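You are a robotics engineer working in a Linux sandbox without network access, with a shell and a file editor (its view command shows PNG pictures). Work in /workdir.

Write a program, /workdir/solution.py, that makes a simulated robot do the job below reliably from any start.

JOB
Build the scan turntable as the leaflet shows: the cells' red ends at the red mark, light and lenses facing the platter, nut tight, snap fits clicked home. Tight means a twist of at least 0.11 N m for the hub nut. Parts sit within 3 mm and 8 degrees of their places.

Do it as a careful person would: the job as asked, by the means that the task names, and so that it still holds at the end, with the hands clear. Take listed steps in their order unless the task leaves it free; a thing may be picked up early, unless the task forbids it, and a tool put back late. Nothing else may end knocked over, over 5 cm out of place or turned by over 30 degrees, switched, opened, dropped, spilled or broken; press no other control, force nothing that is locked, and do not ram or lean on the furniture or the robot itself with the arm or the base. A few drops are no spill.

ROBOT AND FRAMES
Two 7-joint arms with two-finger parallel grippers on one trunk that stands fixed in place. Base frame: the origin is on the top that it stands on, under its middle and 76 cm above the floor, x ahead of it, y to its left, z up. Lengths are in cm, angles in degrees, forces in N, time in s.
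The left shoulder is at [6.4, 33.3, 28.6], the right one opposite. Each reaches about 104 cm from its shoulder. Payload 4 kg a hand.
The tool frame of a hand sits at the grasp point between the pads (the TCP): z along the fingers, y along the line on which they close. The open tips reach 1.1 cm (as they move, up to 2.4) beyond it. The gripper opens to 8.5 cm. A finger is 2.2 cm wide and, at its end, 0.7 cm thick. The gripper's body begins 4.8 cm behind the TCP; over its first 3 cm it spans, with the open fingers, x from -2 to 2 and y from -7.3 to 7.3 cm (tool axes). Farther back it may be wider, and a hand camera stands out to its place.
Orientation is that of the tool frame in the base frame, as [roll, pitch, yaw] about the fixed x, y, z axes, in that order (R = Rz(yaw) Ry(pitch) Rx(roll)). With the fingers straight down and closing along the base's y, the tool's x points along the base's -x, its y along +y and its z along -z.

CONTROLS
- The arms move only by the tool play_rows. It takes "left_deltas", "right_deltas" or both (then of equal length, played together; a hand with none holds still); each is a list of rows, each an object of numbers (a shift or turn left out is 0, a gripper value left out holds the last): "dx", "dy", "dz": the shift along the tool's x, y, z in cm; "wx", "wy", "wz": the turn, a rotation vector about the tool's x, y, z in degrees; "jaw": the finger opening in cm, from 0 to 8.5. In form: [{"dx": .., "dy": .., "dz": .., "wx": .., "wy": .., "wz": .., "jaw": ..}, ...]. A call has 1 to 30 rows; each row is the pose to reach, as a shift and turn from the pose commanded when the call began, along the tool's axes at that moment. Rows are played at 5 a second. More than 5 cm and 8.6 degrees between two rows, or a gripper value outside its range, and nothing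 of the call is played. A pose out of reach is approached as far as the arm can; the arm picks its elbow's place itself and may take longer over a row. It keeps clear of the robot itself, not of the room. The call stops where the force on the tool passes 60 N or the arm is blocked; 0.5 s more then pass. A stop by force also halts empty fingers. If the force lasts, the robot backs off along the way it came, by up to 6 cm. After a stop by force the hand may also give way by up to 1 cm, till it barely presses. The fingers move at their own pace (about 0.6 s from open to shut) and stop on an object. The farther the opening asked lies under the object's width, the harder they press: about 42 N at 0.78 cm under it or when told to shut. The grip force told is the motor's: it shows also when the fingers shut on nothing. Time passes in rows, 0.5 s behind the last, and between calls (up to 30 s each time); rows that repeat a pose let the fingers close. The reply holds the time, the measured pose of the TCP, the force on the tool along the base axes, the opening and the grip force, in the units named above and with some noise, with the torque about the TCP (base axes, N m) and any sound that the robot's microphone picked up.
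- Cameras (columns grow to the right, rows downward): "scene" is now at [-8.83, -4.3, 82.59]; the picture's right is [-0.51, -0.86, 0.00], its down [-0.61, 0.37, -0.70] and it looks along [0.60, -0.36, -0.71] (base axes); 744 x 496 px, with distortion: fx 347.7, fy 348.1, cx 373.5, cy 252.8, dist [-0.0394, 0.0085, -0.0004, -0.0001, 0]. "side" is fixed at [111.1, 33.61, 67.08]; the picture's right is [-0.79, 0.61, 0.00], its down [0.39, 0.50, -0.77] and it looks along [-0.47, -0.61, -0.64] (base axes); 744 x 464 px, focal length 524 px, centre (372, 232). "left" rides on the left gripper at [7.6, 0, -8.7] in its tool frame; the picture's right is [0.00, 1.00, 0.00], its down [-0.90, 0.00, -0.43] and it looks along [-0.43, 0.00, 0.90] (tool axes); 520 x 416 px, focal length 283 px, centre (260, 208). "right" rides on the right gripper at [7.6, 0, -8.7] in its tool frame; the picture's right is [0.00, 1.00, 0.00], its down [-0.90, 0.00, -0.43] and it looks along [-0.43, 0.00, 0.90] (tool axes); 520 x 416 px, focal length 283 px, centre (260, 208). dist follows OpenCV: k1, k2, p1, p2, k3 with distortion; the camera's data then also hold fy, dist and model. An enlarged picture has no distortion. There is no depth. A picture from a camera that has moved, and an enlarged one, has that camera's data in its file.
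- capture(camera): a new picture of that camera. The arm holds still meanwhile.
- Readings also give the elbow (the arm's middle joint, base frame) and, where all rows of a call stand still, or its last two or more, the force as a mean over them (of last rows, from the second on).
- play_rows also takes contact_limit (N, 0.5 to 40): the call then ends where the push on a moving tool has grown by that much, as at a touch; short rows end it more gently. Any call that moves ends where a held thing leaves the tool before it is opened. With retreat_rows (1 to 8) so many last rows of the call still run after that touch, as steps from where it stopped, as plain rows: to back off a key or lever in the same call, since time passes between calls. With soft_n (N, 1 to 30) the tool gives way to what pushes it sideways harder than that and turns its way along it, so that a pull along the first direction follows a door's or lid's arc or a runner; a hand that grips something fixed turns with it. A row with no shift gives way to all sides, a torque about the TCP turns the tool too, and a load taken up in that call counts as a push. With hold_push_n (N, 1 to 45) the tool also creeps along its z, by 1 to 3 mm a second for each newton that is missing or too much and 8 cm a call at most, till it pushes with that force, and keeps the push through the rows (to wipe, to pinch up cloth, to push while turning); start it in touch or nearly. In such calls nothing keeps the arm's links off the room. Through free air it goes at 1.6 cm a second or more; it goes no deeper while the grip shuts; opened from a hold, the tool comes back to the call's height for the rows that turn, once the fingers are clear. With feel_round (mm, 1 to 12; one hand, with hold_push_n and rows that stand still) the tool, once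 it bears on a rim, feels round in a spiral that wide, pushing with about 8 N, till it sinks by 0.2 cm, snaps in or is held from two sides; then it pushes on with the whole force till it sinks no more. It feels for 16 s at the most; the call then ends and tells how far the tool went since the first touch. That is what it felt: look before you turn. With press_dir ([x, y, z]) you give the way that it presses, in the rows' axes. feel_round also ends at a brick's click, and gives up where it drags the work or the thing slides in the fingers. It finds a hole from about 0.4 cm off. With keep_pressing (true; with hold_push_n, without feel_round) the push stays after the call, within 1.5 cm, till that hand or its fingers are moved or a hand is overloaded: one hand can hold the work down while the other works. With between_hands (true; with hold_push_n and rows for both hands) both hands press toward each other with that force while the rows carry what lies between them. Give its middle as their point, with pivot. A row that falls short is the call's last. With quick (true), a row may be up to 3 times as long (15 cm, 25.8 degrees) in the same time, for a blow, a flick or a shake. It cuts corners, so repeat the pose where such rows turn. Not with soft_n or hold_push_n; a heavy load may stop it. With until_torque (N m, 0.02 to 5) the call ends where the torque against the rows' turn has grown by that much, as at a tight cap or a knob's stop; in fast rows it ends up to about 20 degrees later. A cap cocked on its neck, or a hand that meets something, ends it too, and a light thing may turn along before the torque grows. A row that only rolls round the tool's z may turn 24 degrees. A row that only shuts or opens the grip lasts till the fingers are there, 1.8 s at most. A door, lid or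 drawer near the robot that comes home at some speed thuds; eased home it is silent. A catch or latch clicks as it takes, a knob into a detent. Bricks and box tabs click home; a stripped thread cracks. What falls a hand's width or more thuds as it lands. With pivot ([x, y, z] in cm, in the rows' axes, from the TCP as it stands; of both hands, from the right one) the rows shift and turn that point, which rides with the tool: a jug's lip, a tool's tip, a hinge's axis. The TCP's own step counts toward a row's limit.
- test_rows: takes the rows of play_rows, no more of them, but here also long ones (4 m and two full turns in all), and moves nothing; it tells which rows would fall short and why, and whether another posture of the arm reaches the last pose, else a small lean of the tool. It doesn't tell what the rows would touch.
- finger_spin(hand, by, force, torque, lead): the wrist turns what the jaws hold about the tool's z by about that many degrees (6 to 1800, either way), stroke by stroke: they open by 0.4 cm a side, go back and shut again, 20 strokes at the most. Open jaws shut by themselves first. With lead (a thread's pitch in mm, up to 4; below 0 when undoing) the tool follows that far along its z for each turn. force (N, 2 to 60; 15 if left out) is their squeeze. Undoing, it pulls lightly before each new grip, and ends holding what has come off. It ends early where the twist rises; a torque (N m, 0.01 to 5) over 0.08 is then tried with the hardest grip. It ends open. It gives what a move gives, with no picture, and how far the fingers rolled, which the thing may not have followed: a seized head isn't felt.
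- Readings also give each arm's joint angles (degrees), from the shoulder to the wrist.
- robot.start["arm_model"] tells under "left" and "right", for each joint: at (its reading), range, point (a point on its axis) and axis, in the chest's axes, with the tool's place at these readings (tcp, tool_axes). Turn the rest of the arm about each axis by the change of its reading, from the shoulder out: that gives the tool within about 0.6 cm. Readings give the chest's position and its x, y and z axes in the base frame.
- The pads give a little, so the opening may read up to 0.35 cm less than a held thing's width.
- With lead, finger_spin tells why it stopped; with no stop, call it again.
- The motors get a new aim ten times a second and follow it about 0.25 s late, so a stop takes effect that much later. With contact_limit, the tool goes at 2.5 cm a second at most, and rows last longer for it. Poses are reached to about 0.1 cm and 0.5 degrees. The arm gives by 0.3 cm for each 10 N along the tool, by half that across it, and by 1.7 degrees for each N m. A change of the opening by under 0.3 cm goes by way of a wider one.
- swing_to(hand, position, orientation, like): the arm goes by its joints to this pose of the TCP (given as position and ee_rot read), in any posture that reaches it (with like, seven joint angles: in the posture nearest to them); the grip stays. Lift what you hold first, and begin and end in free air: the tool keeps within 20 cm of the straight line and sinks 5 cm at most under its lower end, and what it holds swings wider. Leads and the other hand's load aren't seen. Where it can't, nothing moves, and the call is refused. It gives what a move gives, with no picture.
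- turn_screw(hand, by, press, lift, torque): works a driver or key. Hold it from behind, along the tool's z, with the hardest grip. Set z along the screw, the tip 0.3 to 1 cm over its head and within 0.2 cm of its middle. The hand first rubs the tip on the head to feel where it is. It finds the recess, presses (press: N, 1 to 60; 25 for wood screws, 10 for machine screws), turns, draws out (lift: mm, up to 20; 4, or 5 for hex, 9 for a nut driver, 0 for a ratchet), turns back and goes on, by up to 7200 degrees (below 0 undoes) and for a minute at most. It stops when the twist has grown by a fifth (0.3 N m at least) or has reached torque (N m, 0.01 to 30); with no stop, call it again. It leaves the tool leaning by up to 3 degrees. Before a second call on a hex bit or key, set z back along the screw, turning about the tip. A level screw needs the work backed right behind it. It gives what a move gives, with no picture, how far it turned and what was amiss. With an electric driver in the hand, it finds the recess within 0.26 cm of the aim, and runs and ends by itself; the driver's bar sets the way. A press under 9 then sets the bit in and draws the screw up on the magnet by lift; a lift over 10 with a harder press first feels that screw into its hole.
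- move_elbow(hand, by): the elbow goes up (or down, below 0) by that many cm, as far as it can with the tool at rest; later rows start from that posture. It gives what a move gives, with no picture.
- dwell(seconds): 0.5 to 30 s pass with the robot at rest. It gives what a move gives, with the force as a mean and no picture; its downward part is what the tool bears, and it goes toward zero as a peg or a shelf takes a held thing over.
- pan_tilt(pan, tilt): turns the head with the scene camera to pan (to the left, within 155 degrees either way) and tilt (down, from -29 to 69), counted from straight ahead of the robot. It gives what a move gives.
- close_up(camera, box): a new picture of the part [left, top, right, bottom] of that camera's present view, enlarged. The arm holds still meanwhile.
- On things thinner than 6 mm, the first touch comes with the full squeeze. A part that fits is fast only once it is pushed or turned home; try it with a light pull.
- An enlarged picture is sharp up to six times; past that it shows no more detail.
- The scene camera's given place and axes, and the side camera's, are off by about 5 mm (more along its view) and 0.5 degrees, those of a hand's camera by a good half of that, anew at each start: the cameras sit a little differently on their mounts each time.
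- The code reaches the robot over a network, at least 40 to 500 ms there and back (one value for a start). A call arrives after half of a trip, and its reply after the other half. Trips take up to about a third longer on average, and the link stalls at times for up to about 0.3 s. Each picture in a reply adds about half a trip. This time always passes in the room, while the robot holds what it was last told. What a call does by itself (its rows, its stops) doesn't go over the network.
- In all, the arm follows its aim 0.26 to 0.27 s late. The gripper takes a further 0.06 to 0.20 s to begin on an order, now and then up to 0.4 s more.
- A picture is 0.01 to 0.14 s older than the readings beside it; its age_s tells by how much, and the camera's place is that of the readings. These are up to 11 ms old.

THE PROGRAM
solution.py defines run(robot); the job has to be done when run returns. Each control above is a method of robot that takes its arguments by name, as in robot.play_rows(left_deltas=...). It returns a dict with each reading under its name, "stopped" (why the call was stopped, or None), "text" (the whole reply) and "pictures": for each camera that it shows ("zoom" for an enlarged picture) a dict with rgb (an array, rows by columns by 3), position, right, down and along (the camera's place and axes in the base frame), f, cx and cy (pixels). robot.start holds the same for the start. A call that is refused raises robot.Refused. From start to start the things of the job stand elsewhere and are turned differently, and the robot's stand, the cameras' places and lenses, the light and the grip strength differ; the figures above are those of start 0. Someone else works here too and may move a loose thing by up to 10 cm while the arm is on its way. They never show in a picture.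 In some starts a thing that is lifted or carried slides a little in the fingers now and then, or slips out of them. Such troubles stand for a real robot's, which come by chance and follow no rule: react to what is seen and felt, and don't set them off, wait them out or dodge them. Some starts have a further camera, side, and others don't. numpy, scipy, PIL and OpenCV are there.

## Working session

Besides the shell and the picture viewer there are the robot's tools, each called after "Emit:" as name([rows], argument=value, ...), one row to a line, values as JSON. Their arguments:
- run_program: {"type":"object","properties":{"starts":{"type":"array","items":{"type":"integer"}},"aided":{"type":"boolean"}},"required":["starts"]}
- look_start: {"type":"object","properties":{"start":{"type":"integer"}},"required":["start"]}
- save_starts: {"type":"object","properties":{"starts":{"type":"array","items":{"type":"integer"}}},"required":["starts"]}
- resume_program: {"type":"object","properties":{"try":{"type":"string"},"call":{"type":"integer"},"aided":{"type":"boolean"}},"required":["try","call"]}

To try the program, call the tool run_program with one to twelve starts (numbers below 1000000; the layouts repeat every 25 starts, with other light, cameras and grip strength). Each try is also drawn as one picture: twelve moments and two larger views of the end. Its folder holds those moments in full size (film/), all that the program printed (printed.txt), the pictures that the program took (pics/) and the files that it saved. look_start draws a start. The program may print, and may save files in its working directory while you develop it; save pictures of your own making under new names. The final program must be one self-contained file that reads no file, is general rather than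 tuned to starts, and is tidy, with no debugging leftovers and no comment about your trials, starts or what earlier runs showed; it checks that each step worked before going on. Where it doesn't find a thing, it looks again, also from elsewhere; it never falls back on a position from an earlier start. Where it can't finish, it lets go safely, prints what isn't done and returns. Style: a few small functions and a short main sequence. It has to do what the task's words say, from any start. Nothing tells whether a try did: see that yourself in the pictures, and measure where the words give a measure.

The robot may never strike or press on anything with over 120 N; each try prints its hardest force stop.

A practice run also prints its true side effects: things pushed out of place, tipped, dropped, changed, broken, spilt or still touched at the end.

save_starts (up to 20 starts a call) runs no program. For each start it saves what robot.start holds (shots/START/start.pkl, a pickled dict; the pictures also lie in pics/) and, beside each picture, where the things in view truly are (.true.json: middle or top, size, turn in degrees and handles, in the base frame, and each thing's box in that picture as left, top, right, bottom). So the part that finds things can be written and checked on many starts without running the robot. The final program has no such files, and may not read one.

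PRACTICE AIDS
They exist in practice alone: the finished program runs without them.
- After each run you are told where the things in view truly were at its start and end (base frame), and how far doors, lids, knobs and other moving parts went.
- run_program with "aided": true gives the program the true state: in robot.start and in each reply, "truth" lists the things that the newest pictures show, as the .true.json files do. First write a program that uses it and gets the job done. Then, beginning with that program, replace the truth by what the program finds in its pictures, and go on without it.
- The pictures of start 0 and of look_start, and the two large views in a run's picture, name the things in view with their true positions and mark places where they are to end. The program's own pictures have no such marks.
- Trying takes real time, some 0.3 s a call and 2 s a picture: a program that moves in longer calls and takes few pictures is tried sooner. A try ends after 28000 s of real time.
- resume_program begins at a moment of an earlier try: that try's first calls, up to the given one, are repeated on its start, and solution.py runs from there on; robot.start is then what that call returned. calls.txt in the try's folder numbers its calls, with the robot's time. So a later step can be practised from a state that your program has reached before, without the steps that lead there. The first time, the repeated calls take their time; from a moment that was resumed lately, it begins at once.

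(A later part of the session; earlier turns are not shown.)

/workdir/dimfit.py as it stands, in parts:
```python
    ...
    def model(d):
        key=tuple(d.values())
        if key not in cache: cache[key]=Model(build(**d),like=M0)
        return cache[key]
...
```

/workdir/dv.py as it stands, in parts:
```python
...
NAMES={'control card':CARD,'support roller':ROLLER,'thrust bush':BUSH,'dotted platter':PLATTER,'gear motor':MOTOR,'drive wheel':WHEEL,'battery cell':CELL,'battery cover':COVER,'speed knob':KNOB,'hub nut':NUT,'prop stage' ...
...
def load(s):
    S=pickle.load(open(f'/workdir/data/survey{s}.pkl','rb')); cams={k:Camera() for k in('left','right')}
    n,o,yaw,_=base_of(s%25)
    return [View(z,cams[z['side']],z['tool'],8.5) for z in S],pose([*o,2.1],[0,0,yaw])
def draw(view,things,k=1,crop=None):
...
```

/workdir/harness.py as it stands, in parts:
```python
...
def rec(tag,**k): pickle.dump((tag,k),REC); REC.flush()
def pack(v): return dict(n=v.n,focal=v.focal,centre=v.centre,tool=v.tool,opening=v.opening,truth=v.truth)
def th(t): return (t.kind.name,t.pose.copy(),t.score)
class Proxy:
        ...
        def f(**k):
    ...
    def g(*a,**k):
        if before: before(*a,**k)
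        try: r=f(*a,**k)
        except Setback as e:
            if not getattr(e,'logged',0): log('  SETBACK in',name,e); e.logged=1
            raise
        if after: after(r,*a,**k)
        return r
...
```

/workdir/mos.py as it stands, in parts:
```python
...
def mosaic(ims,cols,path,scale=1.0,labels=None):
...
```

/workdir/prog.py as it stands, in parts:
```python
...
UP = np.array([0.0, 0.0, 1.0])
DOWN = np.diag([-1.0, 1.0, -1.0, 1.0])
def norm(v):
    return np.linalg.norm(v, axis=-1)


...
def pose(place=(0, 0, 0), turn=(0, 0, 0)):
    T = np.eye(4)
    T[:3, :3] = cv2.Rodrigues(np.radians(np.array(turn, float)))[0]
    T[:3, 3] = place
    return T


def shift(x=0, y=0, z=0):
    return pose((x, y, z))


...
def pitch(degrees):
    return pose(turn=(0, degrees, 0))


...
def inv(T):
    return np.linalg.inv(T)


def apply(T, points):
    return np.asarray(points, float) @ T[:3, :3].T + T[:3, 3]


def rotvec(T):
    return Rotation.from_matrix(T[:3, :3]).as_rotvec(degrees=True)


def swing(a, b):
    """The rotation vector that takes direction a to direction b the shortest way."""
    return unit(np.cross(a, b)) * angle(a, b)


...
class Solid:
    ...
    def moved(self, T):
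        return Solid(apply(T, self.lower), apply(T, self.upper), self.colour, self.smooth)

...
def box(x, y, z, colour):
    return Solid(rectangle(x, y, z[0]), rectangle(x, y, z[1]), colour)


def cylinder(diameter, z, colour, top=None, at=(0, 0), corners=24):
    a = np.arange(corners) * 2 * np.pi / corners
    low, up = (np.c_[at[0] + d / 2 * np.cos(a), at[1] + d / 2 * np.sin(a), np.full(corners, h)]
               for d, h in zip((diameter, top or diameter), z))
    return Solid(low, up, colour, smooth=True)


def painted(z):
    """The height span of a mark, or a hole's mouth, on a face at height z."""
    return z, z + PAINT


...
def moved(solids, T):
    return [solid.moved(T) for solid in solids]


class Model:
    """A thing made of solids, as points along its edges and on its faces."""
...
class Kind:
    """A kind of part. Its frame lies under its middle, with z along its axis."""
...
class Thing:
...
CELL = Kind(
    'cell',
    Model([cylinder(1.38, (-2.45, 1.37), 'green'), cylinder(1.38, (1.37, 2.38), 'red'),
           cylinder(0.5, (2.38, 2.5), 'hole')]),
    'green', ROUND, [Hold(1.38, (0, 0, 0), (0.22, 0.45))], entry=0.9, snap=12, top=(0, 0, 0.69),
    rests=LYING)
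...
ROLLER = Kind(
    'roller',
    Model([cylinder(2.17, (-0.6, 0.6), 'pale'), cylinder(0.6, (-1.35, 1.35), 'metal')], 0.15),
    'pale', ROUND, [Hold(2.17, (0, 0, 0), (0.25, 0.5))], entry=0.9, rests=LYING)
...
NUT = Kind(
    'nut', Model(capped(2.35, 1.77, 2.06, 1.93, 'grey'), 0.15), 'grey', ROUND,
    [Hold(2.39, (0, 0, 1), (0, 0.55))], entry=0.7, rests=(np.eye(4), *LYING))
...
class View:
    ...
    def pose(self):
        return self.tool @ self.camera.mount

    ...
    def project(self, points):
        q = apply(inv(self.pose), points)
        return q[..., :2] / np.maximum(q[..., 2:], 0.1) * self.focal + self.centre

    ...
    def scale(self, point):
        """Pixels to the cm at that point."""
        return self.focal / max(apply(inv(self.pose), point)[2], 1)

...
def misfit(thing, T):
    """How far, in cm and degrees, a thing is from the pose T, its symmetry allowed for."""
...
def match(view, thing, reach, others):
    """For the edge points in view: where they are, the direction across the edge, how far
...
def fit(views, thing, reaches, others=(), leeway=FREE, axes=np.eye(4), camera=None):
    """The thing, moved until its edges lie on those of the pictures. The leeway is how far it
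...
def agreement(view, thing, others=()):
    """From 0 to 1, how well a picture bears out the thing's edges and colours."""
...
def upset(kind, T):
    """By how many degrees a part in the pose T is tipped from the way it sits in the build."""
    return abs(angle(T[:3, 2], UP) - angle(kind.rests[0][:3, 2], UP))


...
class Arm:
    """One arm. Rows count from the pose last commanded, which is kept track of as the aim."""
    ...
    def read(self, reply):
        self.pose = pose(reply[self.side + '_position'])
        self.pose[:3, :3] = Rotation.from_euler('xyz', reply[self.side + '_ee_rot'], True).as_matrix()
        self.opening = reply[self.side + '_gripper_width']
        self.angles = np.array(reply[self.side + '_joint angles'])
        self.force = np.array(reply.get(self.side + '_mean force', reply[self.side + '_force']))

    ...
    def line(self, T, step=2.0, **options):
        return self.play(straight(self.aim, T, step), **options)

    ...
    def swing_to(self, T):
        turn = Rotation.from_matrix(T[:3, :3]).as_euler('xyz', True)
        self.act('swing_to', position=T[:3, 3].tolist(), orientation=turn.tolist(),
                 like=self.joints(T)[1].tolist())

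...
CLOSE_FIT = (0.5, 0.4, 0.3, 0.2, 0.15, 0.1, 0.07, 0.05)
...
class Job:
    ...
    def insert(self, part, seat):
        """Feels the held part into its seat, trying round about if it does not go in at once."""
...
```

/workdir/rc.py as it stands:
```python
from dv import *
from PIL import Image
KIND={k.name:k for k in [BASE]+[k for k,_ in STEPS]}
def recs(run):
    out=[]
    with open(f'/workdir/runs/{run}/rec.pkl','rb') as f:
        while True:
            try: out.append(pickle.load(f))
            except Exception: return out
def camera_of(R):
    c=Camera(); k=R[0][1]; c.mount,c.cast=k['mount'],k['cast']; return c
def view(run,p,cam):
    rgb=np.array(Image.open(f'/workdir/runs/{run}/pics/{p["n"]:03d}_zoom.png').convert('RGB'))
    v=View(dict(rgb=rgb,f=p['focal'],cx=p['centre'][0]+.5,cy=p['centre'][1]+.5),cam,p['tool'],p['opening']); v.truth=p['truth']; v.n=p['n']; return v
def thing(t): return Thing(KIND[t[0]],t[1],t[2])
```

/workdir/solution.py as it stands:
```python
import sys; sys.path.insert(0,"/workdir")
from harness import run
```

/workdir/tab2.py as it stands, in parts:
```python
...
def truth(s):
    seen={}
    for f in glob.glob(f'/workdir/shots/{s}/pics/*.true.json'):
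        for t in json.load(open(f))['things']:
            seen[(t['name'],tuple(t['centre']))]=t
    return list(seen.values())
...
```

```bash
cd /workdir; python - <<'E'
s=open('rc.py').read()
s=s.replace('''def view(run,p,cam):
    rgb=np.array(Image.open(f'/workdir/runs/{run}/pics/{p["n"]:03d}_zoom.png').convert('RGB'))
''','''import glob,functools
@functools.lru_cache(None)
def picmap(run):
    fs=sorted(glob.glob(f'/workdir/runs/{run}/pics/*_zoom.png'),key=lambda f:int(f.split('/')[-1].split('_')[0]))
    ns=[int(l.split()[0]) for l in open(f'/workdir/runs/{run}/calls.txt') if 'close_up' in l]
    return dict(zip(ns,fs))
def view(run,p,cam):
    rgb=cv2.imdecode(p['png'],1) if 'png' in p else np.array(Image.open(picmap(run)[p['n']]).convert('RGB'))
''')
open('rc.py','w').write(s)
s=open('harness.py').read()
s=s.replace("def pack(v): return dict(n=v.n,","def pack(v): return dict(png=cv2.imencode('.png',v.rgb)[1],n=v.n,")
open('harness.py','w').write(s)
E
python - <<'E'
from rc import *
run='023_start10'; R=recs(run); cam=camera_of(R); ims=[];lab=[]
for tag,k in R:
    if tag=='inspect' and k['part'][0]=='nut' and k['views'][0]['n']<1560:
        t=thing(k['part'])
        for p in k['views']:
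            v=view(run,p,cam); tr=[x for x in p['truth'] if x['name']=='hub nut'][0]
            ims.append(draw(v,[t],1,260)); lab.append(f"{p['n']} {tr['tilt']} {upset(NUT,t.pose):.0f}")
mosaic(ims,4,'pics/a.png',1,lab)
E
```

```text
(no output)
```

View /workdir/pics/a.png

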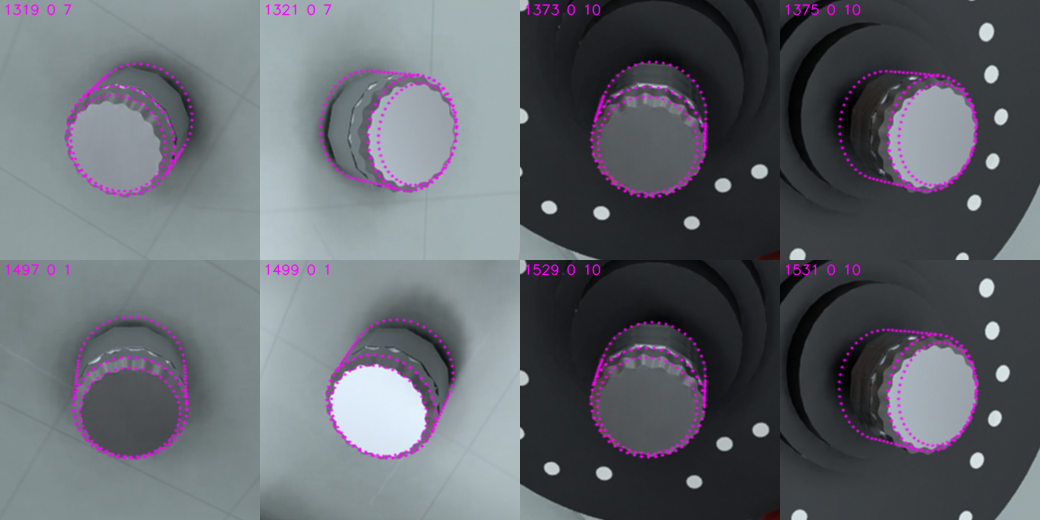

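```bash
cd /workdir; python - <<'E'
from rc import *
run='023_start10'; R=recs(run); cam=camera_of(R); ims=[];lab=[]
want={692:'speed knob',694:'speed knob',710:'speed knob',1575:'hub nut',1577:'hub nut',762:'gear motor',764:'gear motor',1059:'gear motor',58:'control card',60:'control card',1062:'drive wheel',1064:'drive wheel'}
seen=set()
for tag,k in R:
    for p in k.get('views',[]):
        if p['n'] in want and p['n'] not in seen:
            seen.add(p['n']); v=view(run,p,cam); tr=[x for x in p['truth'] if x['name']==want[p['n']]]
            if not tr: continue
            c=np.array(tr[0]['centre']); r=max(tr[0]['size'])*.75*v.scale(c)
            im=cv2.getRectSubPix(v.rgb,(int(2*r),int(2*r)),tuple(map(float,v.project(c)))); ims.append(cv2.resize(im,(300,300),interpolation=cv2.INTER_CUBIC)); lab.append(f"{p['n']} {tr[0]['size']}")
mosaic(ims,4,'pics/a.png',1,lab)
E
```

```text
(no output)
```

View /workdir/pics/a.png

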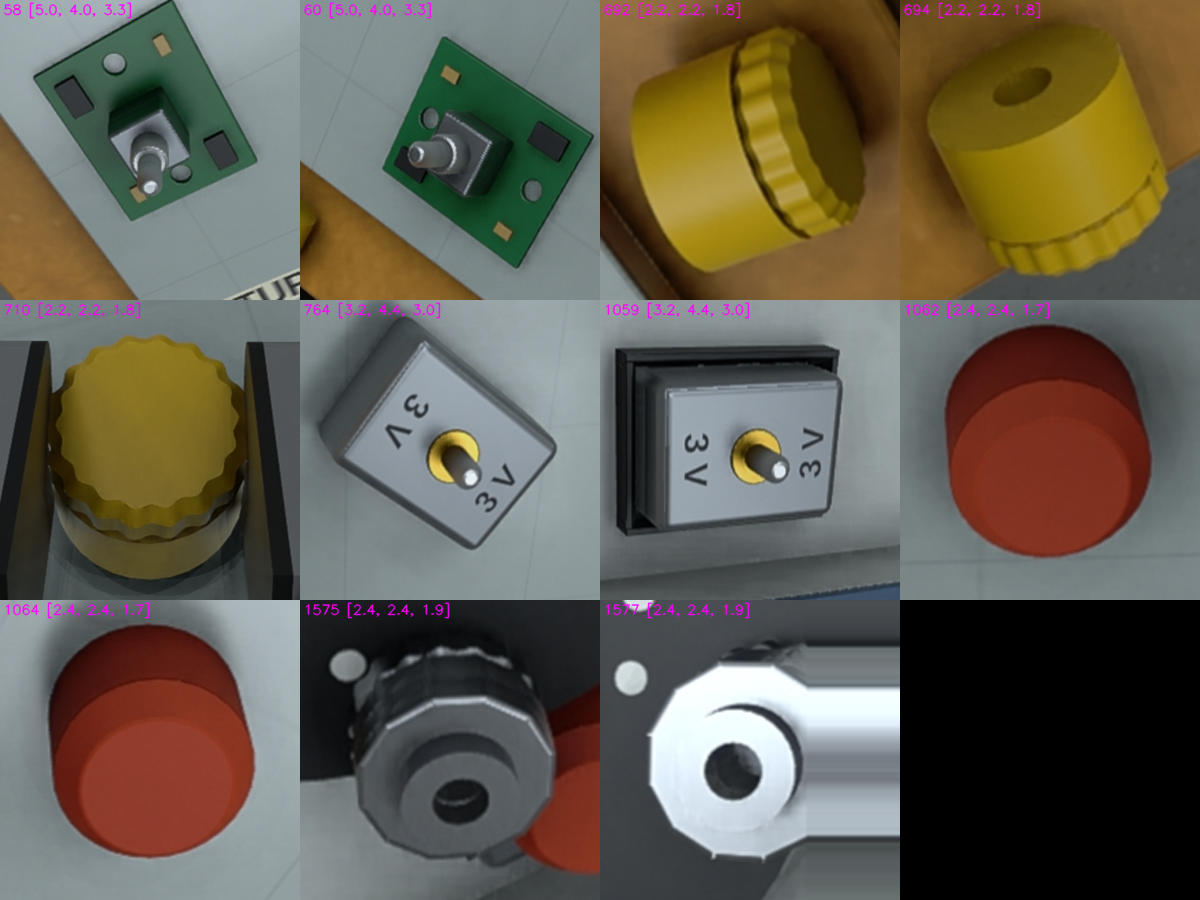

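```bash
cd /workdir; python - <<'E'
from rc import *
run='023_start10'; R=recs(run); cam=camera_of(R); ims=[];lab=[]
for tag,k in R:
    if tag=='hand' and k['views'][0]['n'] in (547,550,772,776,891,893):
        p=k['views'][0]; v=view(run,p,cam); t=thing(k['part']); s=Thing(t.kind,v.tool@k['seen'][1])
        tr=[x for x in p['truth'] if NAMES.get(x['name']) is t.kind][0]; print(p['n'],tr,t.middle,s.middle,rotvec(s.pose))
        ims.append(draw(v,[s],1)); lab.append(f"{p['n']}")
mosaic(ims[:4],2,'pics/a.png',1,lab)
E
```

```text
547 {'name': 'battery cover', 'centre': [22.0, -41.8, 2.2], 'size': [6.4, 13.0, 2.5], 'yaw': -174.0, 'tilt': 0, 'foot_top_z': [0.9, 3.4]} [ 22.01 -41.76   2.18] [ 22.02 -41.71   2.3 ] [  -1.7     1.54 -173.44]
550 {'name': 'battery cover', 'centre': [43.2, -32.5, 7.4], 'size': [6.4, 13.0, 2.5], 'yaw': 45.0, 'tilt': 2, 'foot_top_z': [5.9, 8.9]} [ 43.25 -32.47   7.74] [ 43.27 -32.48   7.75] [-0.26 -0.25 44.72]
772 {'name': 'gear motor', 'centre': [33.0, -34.1, 2.4], 'size': [3.2, 4.4, 3.0], 'yaw': 8.0, 'tilt': 0, 'foot_top_z': [0.9, 3.9]} [ 32.96 -34.04   2.44] [ 32.86 -34.07   2.44] [   6.17   -6.43 -171.46]
776 {'name': 'gear motor', 'centre': [47.9, -27.7, 4.9], 'size': [3.2, 4.4, 3.0], 'yaw': 45.0, 'tilt': 5, 'foot_top_z': [3.2, 6.6]} [ 47.88 -27.72   4.91] [ 48.03 -27.58   4.89] [  13.23    5.53 -134.36]
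891 {'name': 'gear motor', 'centre': [34.6, -40.6, 2.4], 'size': [3.2, 4.4, 3.0], 'yaw': -16.0, 'tilt': 0, 'foot_top_z': [0.9, 3.9]} [ 34.58 -40.62   2.42] [ 34.45 -40.59   2.46] [ -4.52   6.44 164.17]
893 {'name': 'gear motor', 'centre': [48.0, -27.8, 4.8], 'size': [3.2, 4.4, 3.0], 'yaw': 45.0, 'tilt': 5, 'foot_top_z': [3.1, 6.5]} [ 47.96 -27.82   4.86] [ 48.07 -27.73   4.83] [  10.91    4.78 -134.95]
```

View /workdir/pics/a.png

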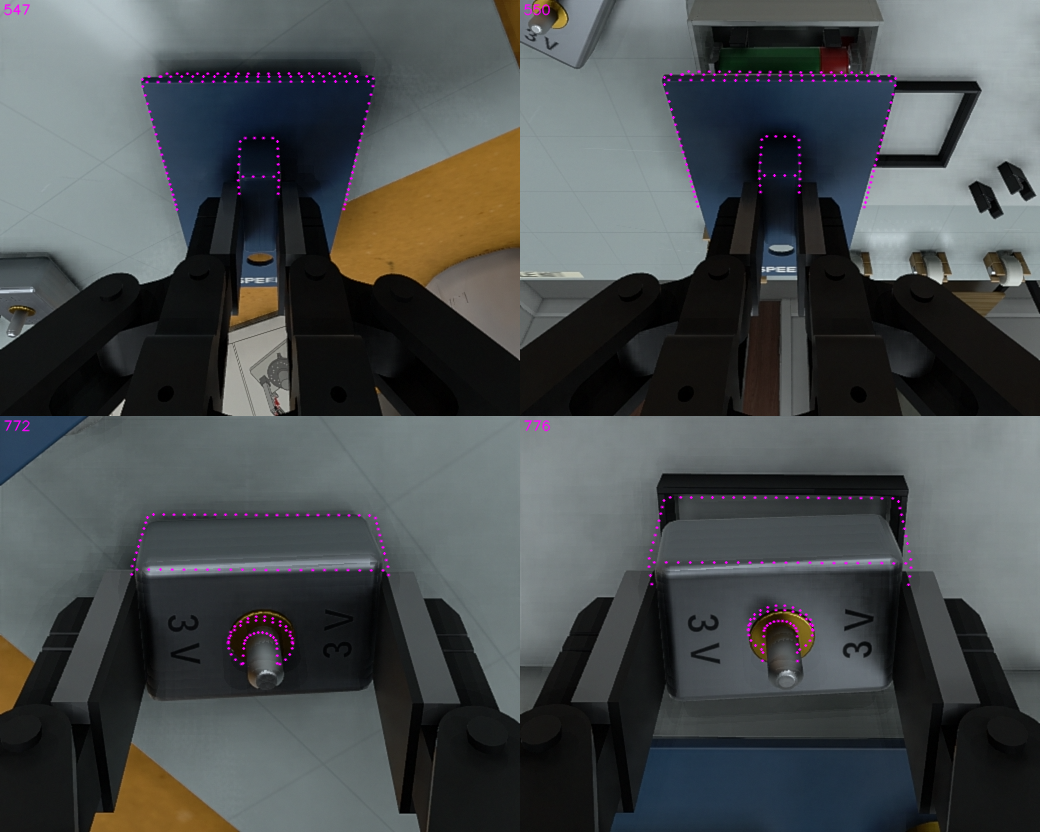

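```bash
cd /workdir; grep -rh "commanded pose now" runs/01*/printed.txt runs/01*/*.txt 2>/dev/null | head -2 | cut -c1-500; ls runs/013*; sed -n 1,40p phys3.py | cut -c1-220; awk '/^\[(1155|1157|11[6-9][0-9]|128[3-9]|129[0-9]|130[0-9]|131[01]|133[4-9]|13[45][0-9]|136[0-9]) /' runs/023_start10/log.txt | grep sink | cut -c1-120
```

```text
8.5 8.5 [ 28.96 -42.99   1.98] [ 0.5 -0.1  1. ] stopped in row 14 (right hand): the force on the tool changed by as much as was asked; the commanded pose now lies on the row's line, as far along as the tool got 54.3
6 6.05 [ 28.93 -42.92   2.78] [ 0.3 -0.1  0.5] stopped in row 10 (right hand): the force on the tool changed by as much as was asked; the commanded pose now lies on the row's line, as far along as the tool got 60.2
calls.txt
film
film.png
pics
printed.txt
solution.py
import sys; sys.path.insert(0,'/workdir')
from phys1 import *
def run(robot):
    L=Arm(robot,'left'); A=Arm(robot,'right')
    L.travel(pose([30,50,42],[0,0,180])@DOWN,height=42)
    A.swing(pose([45,-45,25],[0,0,160])@DOWN)
    def show(n): log(n,apply(inv(B),A.pose[:3,3]),'w',A.width,'F',A.force,notes(A.reply,50))
    P=lambda n:[pose([*t['centre'][:2],t['foot_top_z'][0]],[0,0,t['yaw']]) for t in truth(18) if t['name']==n][0]
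    def tr(p=(-7.74,0,3)):
        log('   ',*[(t['name'][-5:],apply(inv(B),t['centre']),t['tilt']) for t in zoom(A,apply(B,p),4,'') if np.linalg.norm(t['centre']-apply(B,p))<4])
    def settle(T):
        A.line(T,step=1)
        for k in range(6):
            if np.linalg.norm((A.pose-T)[:2,3])<.035: break
            A.play([T])
    def pick(name,w,tz,yaw):
        G=shift(z=tz)@spin(yaw)@DOWN@shift(z=-tip(w)); log('==',name)
        A.travel(shift(z=3)@P(name)@G,jaw=w+1.2,height=12); settle(shift(z=1)@P(name)@G); A.line(P(name)@G,step=.5); A.play([A.aim]*2,jaw=0); return G
    def press(Q,top,forces=(3,5,8,12)):
        A.line(shift(z=top+1)@A.aim); T=Q@shift(z=top+2.4)@spin(np.degrees(np.arctan2(-(inv(Q)@A.aim)[0,1],(inv(Q)@A.aim)[1,1])))@DOWN
        A.line(shift(z=1.2)@T); A.play([A.aim]*3,jaw=0); A.line(shift(z=-.2)@T,step=.2,contact_limit=2); show('top touch')
        for f in forces: A.play([A.aim]*5,hold_push_n=f); show('press %d'%f)
        A.line(shift(z=2)@A.aim)
    G=pick('gear motor',4.4,.75,0); GM=G; QM=Q=B@pose([-7.74,0,0],[0,0,180]); A.travel(shift(z=3)@Q@G,height=12); settle(shift(z=1)@Q@G)
    A.line(shift(z=-.2)@Q@G,step=.1,contact_limit=5); show('in'); A.play([A.aim]*2,jaw=5.4); A.line(shift(z=3)@A.aim)
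    G=pick('drive wheel',2.4,.25,90); Q=B@pose([-7.74,0,1.9]); A.travel(shift(z=3)@Q@G,height=12); settle(shift(z=1.3)@Q@G)
    A.line(shift(z=.4)@Q@G,step=.1,contact_limit=3); show('engaged'); A.play([A.aim]*2,jaw=3.4); show('open'); tr()
    press(Q,1.71); tr()
    log('-- pull until pop'); A.play([A.aim]*2,jaw=3.4); settle(shift(z=2.2)@Q@G); A.line(Q@G,step=.5); A.play([A.aim]*2,jaw=0); show('grip')
    for z in (.1,.2,.3,.4,.5,.6):
        A.play([shift(z=z)@Q@G]*3); show(z)
        if 'pop' in A.reply['text']: break
    A.play([A.aim]*2,jaw=3.4); show('open'); tr(); press(Q,1.71,(5,10,20)); tr()
    log('-- motor body'); A.travel(shift(z=4)@QM@GM,jaw=5.4,height=10); A.line(QM@GM,step=.5); A.play([A.aim]*2,jaw=0); show('grip')
    for f in (5,12): A.play([A.aim]*5,hold_push_n=f); show('press %d'%f)
    for up in (.6,1.5):
        A.line(shift(z=up)@QM@GM,step=.1,contact_limit=4); show('up')
        A.line(shift(z=-.2)@QM@GM,step=.1,contact_limit=6); show('down'); A.play([A.aim]*5,hold_push_n=8); show('press')
    A.play([A.aim]*2,jaw=5.4); A.line(shift(z=4)@A.aim)
    G=pick('control card',1.6,.45,180); Q=B@pose([-14.24,-3.6,.4],[0,0,180]); A.travel(shift(z=3)@Q@G,height=12); settle(shift(z=1.3)@Q@G)
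[1166 1549s]   sink over 1.59 aside [ 0.07 -0.04] F [-1.6  -0.21  4.33]
[1169 1553s]   sink over 1.49 aside [-0.01 -0.02] F [-1.19 -2.46  4.07]
[1177 1561s]   sink over 1.44 aside [-0.01 -0.02] F [-1.73 -0.17  4.33]
[1182 1566s]   sink over 1.54 aside [ 0.04 -0.  ] F [-0.37 -0.16  3.87]
[1190 1575s]   sink over -0.02 aside [ 0.03 -0.01] F [-2.43 -2.02  1.94]
[1291 1744s]   sink over 2.28 aside [0.1 0.1] F [-0.9  -0.32  3.57]
[1299 1752s]   sink over 2.28 aside [ 0.03 -0.02] F [-0.9  -0.05  3.31]
[1307 1760s]   sink over 2.28 aside [-0.05  0.12] F [-1.46 -0.12  3.11]
[1310 1766s]   sink over 0.01 aside [-0.09  0.03] F [-2.15 -0.45  1.59]
[1337 1814s]   sink over 0.59 aside [ 0.11 -0.02] F [-1.11 -0.55  4.41]
[1345 1822s]   sink over 0.59 aside [0.01 0.  ] F [-0.17  0.07  4.39]
[1353 1830s]   sink over 0.58 aside [0.01 0.02] F [-0.96 -0.4   4.37]
[1359 1836s]   sink over 0.50 aside [-0.02  0.04] F [-3.38  0.53  3.96]
[1363 1841s]   sink over 0.58 aside [ 0.1  -0.02] F [-1.   -0.11  4.28]
[1368 1846s]   sink over 0.04 aside [-0.05 -0.01] F [-0.7  0.5  0.7]
```

```bash
cd /workdir; cat > phys4.py <<'E'
import sys; sys.path.insert(0,'/workdir')
from prog import *
import pickle
def run(robot):
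    A=Arm(robot,'right'); out={}
    A.swing_to(pose([48,-27,20],[0,0,160])@DOWN)
    def row(n=1,**k):
        r=robot.play_rows(right_deltas=[k]*n); A.read(r); return np.r_[A.pose[:3,3],rotvec(A.pose@inv(DOWN)),A.angles,r['t']]
    out['still']=[row(dx=0) for _ in range(5)]
    out['down']=[row(dz=.05) for _ in range(24)]
    out['still2']=[row(dx=0) for _ in range(3)]
    out['up']=[row(dz=-.05) for _ in range(24)]
    out['x']=[row(dx=.02) for _ in range(20)]
    out['y']=[row(dy=.02) for _ in range(20)]
    out['hop']=[row(dz=s*.5) for _ in range(6) for s in (1,-1)]
    pickle.dump(out,open('o.pkl','wb'))
E
echo 'import sys; sys.path.insert(0,"/workdir")
from phys4 import run' > solution.py
```

```text
(no output)
```

Emit:
run_program(starts=[1], aided=true)

```text
start 1: the program ran to its end; ended at 91 s after 109 calls; force stops 0; side effects: none; picture: runs/024_start1/film.png
truly, at the start (base frame, cm): control card middle [37.9, -60.4, 2.6], turned 121.0 degrees; support roller middle [58.0, -39.6, 2.1], turned 45.0 degrees; support roller middle [62.2, -35.4, 2.1], turned 45.0 degrees; support roller middle [66.5, -31.1, 2.1], turned 45.0 degrees; thrust bush middle [61.4, -29.6, 1.4], turned 144.0 degrees; dotted platter middle [68.3, -4.0, 2.0], turned 22.0 degrees; gear motor middle [39.0, -50.8, 2.4], turned -91.0 degrees; drive wheel middle [21.1, -51.4, 1.8], turned 24.0 degrees; battery cell middle [47.9, -52.1, 1.6], turned -85.0 degrees; battery cell middle [49.2, -43.5, 1.9], turned 45.0 degrees; battery cover middle [33.4, -24.8, 1.9], turned 138.0 degrees; speed knob middle [30.0, -35.6, 1.8], turned 69.0 degrees; hub nut middle [73.5, -19.6, 1.9], turned -63.0 degrees; prop stage middle [81.7, -19.9, 2.6], turned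 156.0 degrees; camera mast middle [73.1, 9.6, 7.6], turned 76.0 degrees; fill light middle [83.3, -6.0, 1.9], turned -37.0 degrees
truly, at the end (base frame, cm): control card middle [37.9, -60.4, 2.6], turned 121.0 degrees; support roller middle [58.0, -39.6, 2.1], turned 45.0 degrees; support roller middle [62.2, -35.4, 2.1], turned 45.0 degrees; support roller middle [66.5, -31.1, 2.1], turned 45.0 degrees; thrust bush middle [61.4, -29.6, 1.4], turned 144.0 degrees; dotted platter middle [68.3, -4.0, 2.0], turned 22.0 degrees; gear motor middle [39.0, -50.8, 2.4], turned -91.0 degrees; drive wheel middle [21.1, -51.4, 1.8], turned 24.0 degrees; battery cell middle [47.9, -52.1, 1.6], turned -85.0 degrees; battery cell middle [49.2, -43.5, 1.9], turned 45.0 degrees; battery cover middle [33.4, -24.8, 1.9], turned 138.0 degrees; speed knob middle [30.0, -35.6, 1.8], turned 69.0 degrees; hub nut middle [73.5, -19.6, 1.9], turned -63.0 degrees; prop stage middle [81.7, -19.9, 2.6], turned 156.0 degrees; camera mast middle [73.1, 9.6, 7.6], turned 76.0 degrees; fill light middle [83.3, -6.0, 1.9], turned -37.0 degrees
```

```bash
cd /workdir; python - <<'E'
import pickle,numpy as np
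np.set_printoptions(precision=2,suppress=True,linewidth=250)
o=pickle.load(open('runs/024_start1/o.pkl','rb')); p0=np.array([48,-27,20])
for k,v in o.items():
    v=np.array(v); print(k,'dt',np.diff(v[:,-1]).mean().round(2))
    for i,n in enumerate('xyz'): print('  ',n,' '.join(f'{100*x:4.0f}' for x in v[:,i]-p0[i]))
    if k in('down','x'):
        for j in (0,1,3,5): print('  q',j,' '.join(f'{10*x:4.0f}' for x in v[:,6+j]-v[0,6+j]))
E
```

```text
still dt 0.8
   x   -1   -1   -1   -1   -1
   y   -1   -1   -1   -1   -1
   z   -1   -1   -1   -1   -1
down dt 0.79
   x   -1   12    1    6    7    7    7   -2   -6   -6    4   -5   -5   -4   -4   -5   -1    5    4   -5    5    6    6    5
   y    1    8    9    8    8    7    8   11    1    0   -2    1   -1   -1    0   -1   10   -3   -2    1   -2   -2   -1   -1
   z  -13  -11  -22  -18  -30  -29  -29  -31  -38  -51  -52  -62  -72  -73  -72  -85  -97  -95  -96  -94 -109 -107 -115 -125
  q 0    0    0    1    0    0    0    0    1    0    0   -1    0    0    0    0    0    1   -1   -1    0   -1   -1   -1   -1
  q 1    0    1    1    1    2    2    2    1    1    2    3    3    4    4    4    5    6    7    7    5    8    7    8    9
  q 3    0   -2    1    0    1    1    1    3    4    5    3    6    7    7    7    8    8    7    7    9    8    8    9   10
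  q 5    0    0   -2   -1   -3   -3   -3   -4   -6   -8   -7  -10  -11  -11  -11  -13  -15  -14  -14  -15  -16  -16  -18  -20
still2 dt 0.8
   x    5    5    5
   y   -1   -1   -1
   z -124 -124 -124
up dt 0.78
   x    7    2    2    3    2    2   -2   -1   -2    1   -3   -2   -3   -3    1    0   -3   -3   -3   -4   -4   -1   -1   -3
   y    8    4    6    7    7    7   -4   -2   -2   -2   -2   -2   -2   -2   -2   -2   -5   -5   -2   -3   -3    0    0   -3
   z -116 -106 -107  -97  -98  -98  -89  -79  -79  -69  -59  -59  -60  -60  -49  -50  -38  -38  -27  -18  -19   -9   -9    3
x dt 0.78
   x   -3    7    9    8    8    7   19   17   18   17   18   18   17   26   25   25   25   25   34   33
   y   -3   -5    5    4    5   -6   -8   -8   -8   -8   -8   -8   -8  -10  -10  -10  -10  -10  -21  -21
   z    2    3    1    0    1   -2    3    1    2    2    2    2    2    2    0    1    1    1   -1  -11
  q 0    0    0    1    1    1    0    0    0    0    0    0    0    0   -1   -1   -1   -1   -1   -2   -2
  q 1    0    1    2    2    2    2    3    3    3    3    3    3    3    4    4    4    4    4    4    5
  q 3    0   -2   -3   -3   -3   -2   -4   -4   -4   -4   -4   -4   -4   -6   -5   -5   -5   -5   -7   -5
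  q 5    0    1    1    1    1    1    2    2    2    2    2    2    2    2    2    2    2    2    3    1
y dt 0.78
   x   34   34   33   33   33   33   30   30   30   28   32   27   31   39   30   30   25   26   26   26
   y  -22  -21  -21  -21  -21  -21  -33  -32  -32  -47  -32  -42  -40  -46  -41  -41  -51  -50  -50  -50
   z  -10  -10    1   -1   -1    0   -2    0   -1   -4    0   -5    9   -2   -2   -2   -1    0    0    0
hop dt 0.79
   x   18   26   17   16   21   17   20   15   18   25   28   19
   y  -47  -49  -36  -48  -48  -59  -57  -57  -58  -50  -49  -63
   z  -56   -5  -52   -5  -50   -2  -47   -4  -57    4  -66   -8
```

```bash
cd /workdir; echo 'import sys; sys.path.insert(0,"/workdir")
from harness import run' > solution.py
cat > df.py <<'E'
"""dimension fit on recorded close views"""
from rc import *
def samples(runs,name,flat=True):
    out=[]
    for run in runs:
        R=recs(run); cam=camera_of(R)
        for tag,k in R:
            if tag=='inspect' and k['ok'] and k['part'][0]==name:
                t=thing(k['part']); tr=[x for x in k['views'][0]['truth'] if NAMES.get(x['name']) is t.kind]
                tr=min(tr,key=lambda x:norm(t.middle-x['centre']),default=None)
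                if tr is None and name=='camera head': tr=dict(centre=t.middle,tilt=0 if upset(t.kind,t.pose)<8 else 50,foot_top_z=[t.pose[2,3],0])
                if tr and norm(t.middle-tr['centre'])<.6:
                    out.append(dict(run=run,views=[view(run,p,cam) for p in k['views']],thing=t,others=[thing(o) for o in k['others']],truth=tr))
    return out
def level(t):
    z=t.pose[:3,2]; T=pose(t.middle)@pose(turn=swing(z,UP if t.kind.rests[0][2,2]>.5 else z*[1,1,0]))@pose(-t.middle)@t.pose
    return T
def dimfit(S,make,p0,fixed=(),its=7,zs=.03,reach=(.15,.1,.08,.06,.05,.05,.04)):
    names=[n for n in p0 if n not in fixed]; p=dict(p0); k0=S[0]['thing'].kind
    poses=[]
    for s in S:
        T=s['thing'].pose
        if s['truth']['tilt']==0:
            T=level(s['thing']); T=shift(z=s['truth']['foot_top_z'][0]-apply(T,make(**p).cloud)[:,2].min())@T if k0 not in(CELL,ROLLER) else T
        poses.append(T)
    for it in range(its):
        m=make(**p); kind=Kind(k0.name,m,k0.colour,k0.folds); D=[]
        for n in names:
            m2=make(**{**p,n:p[n]+1e-5}); D.append((m2.points-m.points)/1e-5 if m2.points.shape==m.points.shape else 0*m.points)
        D=np.array(D).reshape(len(names),len(m.points),3); N=len(names)+6*len(S); H=np.zeros((N,N)); g=np.zeros(N); res=[]
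        from scipy.spatial import cKDTree
        tree=cKDTree(m.points)
        for j,s in enumerate(S):
            t=Thing(kind,poses[j]); sl=np.r_[np.arange(len(names)),len(names)+6*j+np.arange(6)]
            for v in s['views']:
                pts,ac,off,clear,ln=match(v,t,reach[it],s['others'])
                if not len(off): continue
                i=tree.query(apply(inv(t.pose),pts))[1]
                J=np.c_[np.einsum('nij,ij->in',D[:,i]@t.pose[:3,:3].T,ac),ac,np.radians(np.cross(pts-t.middle,ac))]
                w=clear*ln/(1+(2*off/reach[it])**2)/.03**2; H[np.ix_(sl,sl)]+=J.T*w@J; g[sl]+=J.T*w@off; res.append(np.average(np.minimum(abs(off),.1),weights=clear*ln))
            flat=s['truth']['tilt']==0; q=len(names)+6*j+np.arange(6)
            H[q,q]+=np.array([1,1,1e-3 if flat and k0 not in(CELL,ROLLER) else 1,*[1e-3 if flat else 10]*2,10])**-2.
        H[range(len(names)),range(len(names))]+=.2**-2; g[:len(names)]-=np.array([p[n]-p0[n] for n in names])/.2**2
        d=np.linalg.solve(H,g)
        for n,x in zip(names,d): p[n]+=x
        for j in range(len(S)):
            x=d[len(names)+6*j:][:6]; c=apply(poses[j],m.middle); poses[j]=pose(c+x[:3],x[3:])@pose(-c)@poses[j]
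    print(k0.name,len(S),{n:round(float(x),2) for n,x in p.items()},'res %.3f'%np.mean(res))
    kind=Kind(k0.name,make(**p),k0.colour,k0.folds,rests=k0.rests); E=[]
    for j,s in enumerate(S):
        t=fit(s['views'],Thing(kind,poses[j]),CLOSE_FIT,s['others']); s['new']=t; s['flat']=Thing(kind,poses[j])
        E.append([*(t.middle-apply(poses[j],kind.model.middle)),misfit(t,poses[j])[1],t.score,*(apply(poses[j],kind.model.middle)-s['truth']['centre'])])
    E=np.array(E); print('  free-flat rms',np.sqrt((E[:,:4]**2).mean(0)),'max',abs(E[:,:4]).max(0),'score',E[:,4].min().round(2),E[:,4].mean().round(2),'vs truth',E[:,5:].mean(0))
    return p
def show(S,n=4,key='flat',size=300,out='pics/a.png'):
    ims=[]
    for s in S[:n]:
        for v in s['views']:
            t=s[key]; k=size/(2.3*t.kind.model.radius*v.scale(t.middle)); ims.append(draw(v,[t],k,size))
    return ims
E
cat > t11.py <<'E'
from df import *
runs=['023_start10']; ims=[]
def nut(b=1.33,bh=.4,d=2.36,g=1.38,kd=2.3,kh=1.75,td=2.06,h=1.9):
    return Model([cylinder(b,(0,bh),'grey'),cylinder(d,(bh,g),'grey'),cylinder(kd,(g,kh),'grey'),cylinder(kd,(kh,h),'grey',top=td),cylinder(.66,painted(0),'hole').moved(pitch(180))],.15)
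S=samples(runs,'nut'); dimfit(S,nut,dict(b=1.33,bh=.4,d=2.36,g=1.38,kd=2.3,kh=1.75,td=2.06,h=1.9),('b',)); ims+=show(S,1)
def knob(d,g,kd,kh,td,h):
    return Model([cylinder(d,(0,g),'yellow'),cylinder(kd,(g,kh),'yellow'),cylinder(kd,(kh,h),'yellow',top=td),cylinder(.66,painted(0),'hole').moved(pitch(180))],.15)
S=samples(runs,'knob'); dimfit(S,knob,dict(d=2.2,g=1.3,kd=2.15,kh=1.65,td=1.85,h=1.8)); ims+=show(S,1)
def rounded(x,y,r,z):
    return [(sx*(x/2-a),sy*(y/2-b),z) for sx,sy,ab in((-1,-1,((0,r),(r,0))),(1,-1,((r,0),(0,r))),(1,1,((0,r),(r,0))),(-1,1,((r,0),(0,r)))) for a,b in ab]
def motor(x,y,b,h,rd,rh,sd,sh,td,th):
    return Model([box(x,y,(b,h),'grey'),cylinder(rd,(h,rh),'metal'),cylinder(sd,(rh,sh),'metal'),cylinder(sd,(sh,th),'metal',top=td)],.15)
S=samples(runs,'motor'); dimfit(S,motor,dict(x=3.1,y=4.3,b=.05,h=1.75,rd=1.17,rh=1.9,sd=.6,sh=2.85,td=.36,th=3)); ims+=show(S,2)
def card(x,y,t,p,ph,cd,ch,sd,sh,td,th,hd):
    return Model([box(x,y,(0,t),'green'),box(p,p,(t,ph),'metal'),cylinder(cd,(ph,ch),'metal'),cylinder(sd,(ch,sh),'metal'),cylinder(sd,(sh,th),'metal',top=td),*(cylinder(hd,painted(t),'hole',at=(q,0)) for q in(-1.8,1.8))],.15)
S=samples(runs+['023_start3'],'control card'); dimfit(S,card,dict(x=5,y=4,t=.18,p=1.55,ph=1.47,cd=.92,ch=2.19,sd=.6,sh=3.1,td=.36,th=3.3,hd=.56)); ims+=show(S,2)
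mosaic(ims,4,'pics/a.png',1)
E
python t11.py
```

```text
nut 4 {'b': 1.33, 'bh': 0.45, 'd': 2.36, 'g': 1.43, 'kd': 2.35, 'kh': 1.79, 'td': 2.08, 'h': 1.99} res 0.019
  free-flat rms [0.02 0.01 0.05 6.1 ] max [0.03 0.02 0.06 8.72] score 0.74 0.75 vs truth [-0.02 -0.02 -0.  ]
knob 4 {'d': 2.19, 'g': 1.28, 'kd': 2.16, 'kh': 1.68, 'td': 1.89, 'h': 1.84} res 0.020
  free-flat rms [0.01 0.01 0.05 0.67] max [0.03 0.02 0.08 1.28] score 0.53 0.64 vs truth [-0.01 -0.01  0.03]
motor 5 {'x': 3.09, 'y': 4.19, 'b': 0.05, 'h': 1.84, 'rd': 1.13, 'rh': 1.99, 'sd': 0.62, 'sh': 2.79, 'td': 0.32, 'th': 3.06} res 0.026
  free-flat rms [0.02 0.02 0.03 1.19] max [0.05 0.03 0.05 1.55] score 0.73 0.78 vs truth [-0.06  0.01  0.  ]
control card 4 {'x': 5.0, 'y': 3.98, 't': 0.16, 'p': 1.52, 'ph': 1.44, 'cd': 0.9, 'ch': 2.18, 'sd': 0.64, 'sh': 3.13, 'td': 0.33, 'th': 3.27, 'hd': 0.55} res 0.018
  free-flat rms [0.01 0.01 0.03 0.16] max [0.02 0.01 0.04 0.24] score 0.5 0.54 vs truth [ 0.02 -0.02 -0.07]
```

View /workdir/pics/a.png

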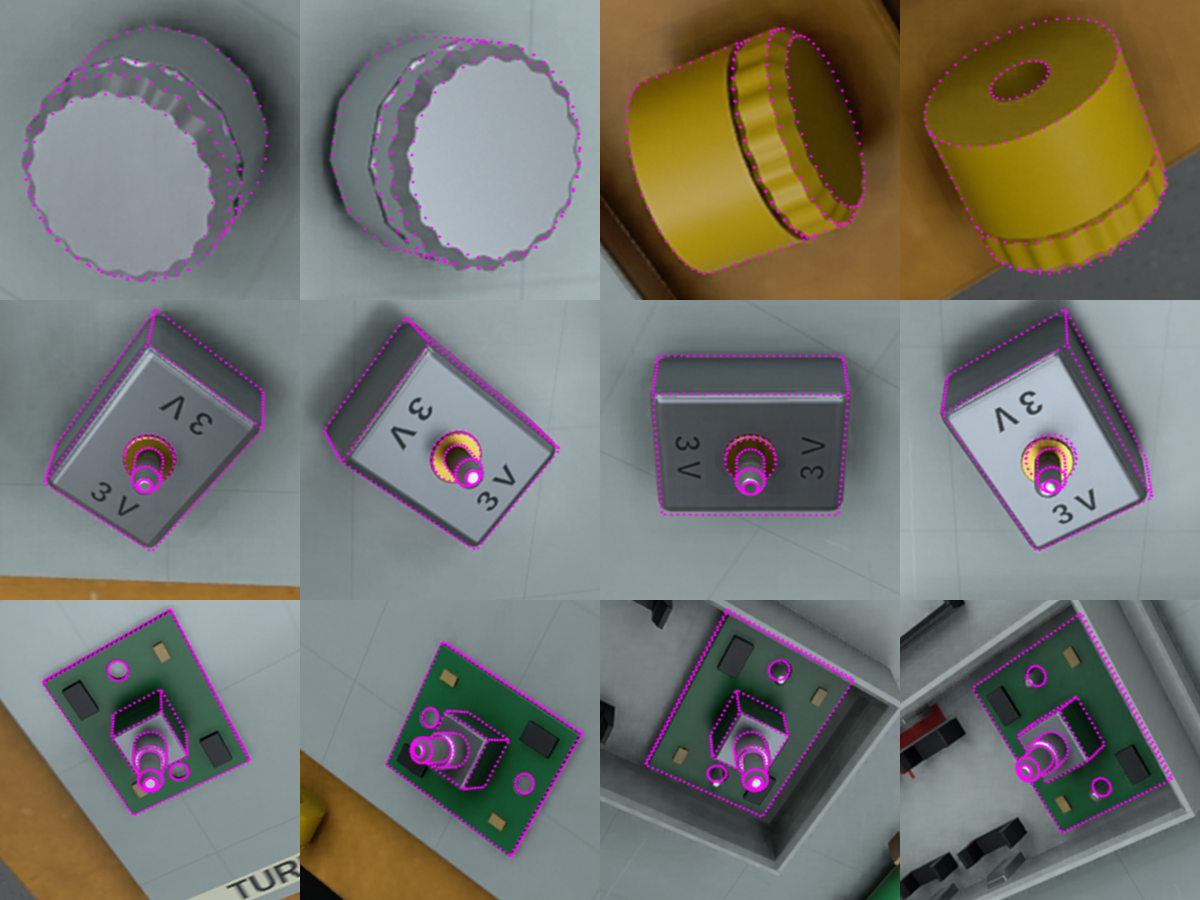

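```bash
cd /workdir; cat > t11.py <<'E'
from df import *
runs=['023_start10']; ims=[]
def nut(b=1.33,bh=.4,d=2.36,g=1.38,kd=2.3,kh=1.75,td=2.06,h=1.9):
    return Model([cylinder(b,(0,bh),'grey'),cylinder(d,(bh,g),'grey'),cylinder(kd,(g,kh),'grey'),cylinder(kd,(kh,h),'grey',top=td),cylinder(.66,painted(0),'hole').moved(pitch(180))],.15)
S=samples(runs,'nut')
for td,kh,h in ((1.95,1.7,1.9),(2.0,1.75,1.95),(1.9,1.75,2)):
  dimfit(S,nut,dict(b=1.33,bh=.4,d=2.36,g=1.38,kd=2.33,kh=kh,td=td,h=h),('b',),reach=(.1,.08,.06,.05,.05,.04,.04))
  print([[round(np.mean([agreement(v,s[k],s['others']) for v in s['views']]),2) for k in('flat','new')] for s in S])
ims=show(S,2,size=400)
mosaic(ims,4,'pics/a.png',.75)
E
python t11.py; python - <<'E'
import sys; sys.path.insert(0,'/workdir')
from tab2 import truth
from collections import defaultdict
D=defaultdict(list)
for s in range(25):
    for t in truth(s):
        if t['tilt'] not in (0,) : D[t['name']].append((s,t['tilt']))
for k,v in D.items(): print(k,v)
E
```

```text
nut 4 {'b': 1.33, 'bh': 0.45, 'd': 2.36, 'g': 1.44, 'kd': 2.35, 'kh': 1.79, 'td': 2.07, 'h': 1.98} res 0.019
  free-flat rms [0.02 0.01 0.04 5.85] max [0.02 0.01 0.06 8.38] score 0.73 0.75 vs truth [-0.02 -0.02 -0.  ]
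[[np.float64(0.77), np.float64(0.77)], [np.float64(0.84), np.float64(0.73)], [np.float64(0.77), np.float64(0.76)], [np.float64(0.84), np.float64(0.74)]]
nut 4 {'b': 1.33, 'bh': 0.44, 'd': 2.36, 'g': 1.43, 'kd': 2.35, 'kh': 1.8, 'td': 2.07, 'h': 1.98} res 0.019
  free-flat rms [0.02 0.01 0.04 6.02] max [0.03 0.02 0.05 8.51] score 0.74 0.76 vs truth [-0.02 -0.02 -0.  ]
[[np.float64(0.77), np.float64(0.77)], [np.float64(0.85), np.float64(0.74)], [np.float64(0.77), np.float64(0.77)], [np.float64(0.84), np.float64(0.74)]]
nut 4 {'b': 1.33, 'bh': 0.45, 'd': 2.36, 'g': 1.43, 'kd': 2.35, 'kh': 1.8, 'td': 2.07, 'h': 1.98} res 0.019
  free-flat rms [0.02 0.01 0.05 6.19] max [0.03 0.02 0.06 8.89] score 0.74 0.76 vs truth [-0.02 -0.02 -0.  ]
[[np.float64(0.77), np.float64(0.77)], [np.float64(0.85), np.float64(0.75)], [np.float64(0.77), np.float64(0.77)], [np.float64(0.84), np.float64(0.74)]]
support roller [(0, 11), (0, 11), (0, 11), (1, 11), (1, 11), (1, 11), (2, 11), (2, 11), (2, 11), (3, 11), (3, 11), (3, 11), (4, 11), (4, 11), (4, 11), (5, 11), (5, 11), (5, 11), (6, 11), (6, 11), (6, 11), (7, 11), (7, 11), (7, 11), (8, 11), (8, 11), (8, 11), (9, 11), (9, 11), (9, 11), (10, 11), (10, 11), (10, 11), (11, 11), (11, 11), (11, 11), (12, 11), (12, 11), (12, 11), (13, 11), (13, 11), (13, 11), (14, 11), (14, 11), (14, 11), (15, 11), (15, 11), (15, 11), (16, 11), (16, 11), (16, 11), (17, 11), (17, 11), (17, 11), (18, 11), (18, 11), (18, 11), (19, 11), (19, 11), (19, 11), (20, 11), (20, 11), (20, 11), (21, 11), (21, 11), (21, 11), (22, 11), (22, 11), (22, 11), (23, 11), (23, 11), (23, 11), (24, 11), (24, 11), (24, 11)]
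battery cell [(0, 11), (1, 11), (1, 11), (2, 11), (2, 11), (3, 11), (3, 11), (4, 11), (4, 11), (5, 11), (5, 11), (6, 11), (6, 9), (7, 11), (7, 11), (8, 11), (8, 11), (9, 9), (9, 11), (10, 11), (10, 11), (11, 11), (11, 11), (12, 11), (12, 11), (13, 13), (13, 11), (14, 11), (14, 11), (15, 21), (15, 11), (16, 11), (16, 1), (17, 11), (17, 11), (18, 11), (18, 9), (19, 8), (19, 11), (20, 11), (21, 11), (21, 11), (22, 7), (22, 11), (23, 11), (23, 11), (24, 7), (24, 11)]
battery cover [(1, 13), (5, 7)]
thrust bush [(2, 33), (3, 30), (7, 30), (8, 37), (23, 40), (24, 28)]
gear motor [(4, 19), (7, 16), (11, 13), (13, 16), (20, 13)]
speed knob [(5, 31), (10, 90)]
fill light [(5, 16), (16, 14)]
drive wheel [(6, 27), (8, 32), (21, 34), (23, 34)]
camera mast [(8, 90), (17, 90)]
prop stage [(14, 12), (16, 13)]
control card [(21, 13)]
```

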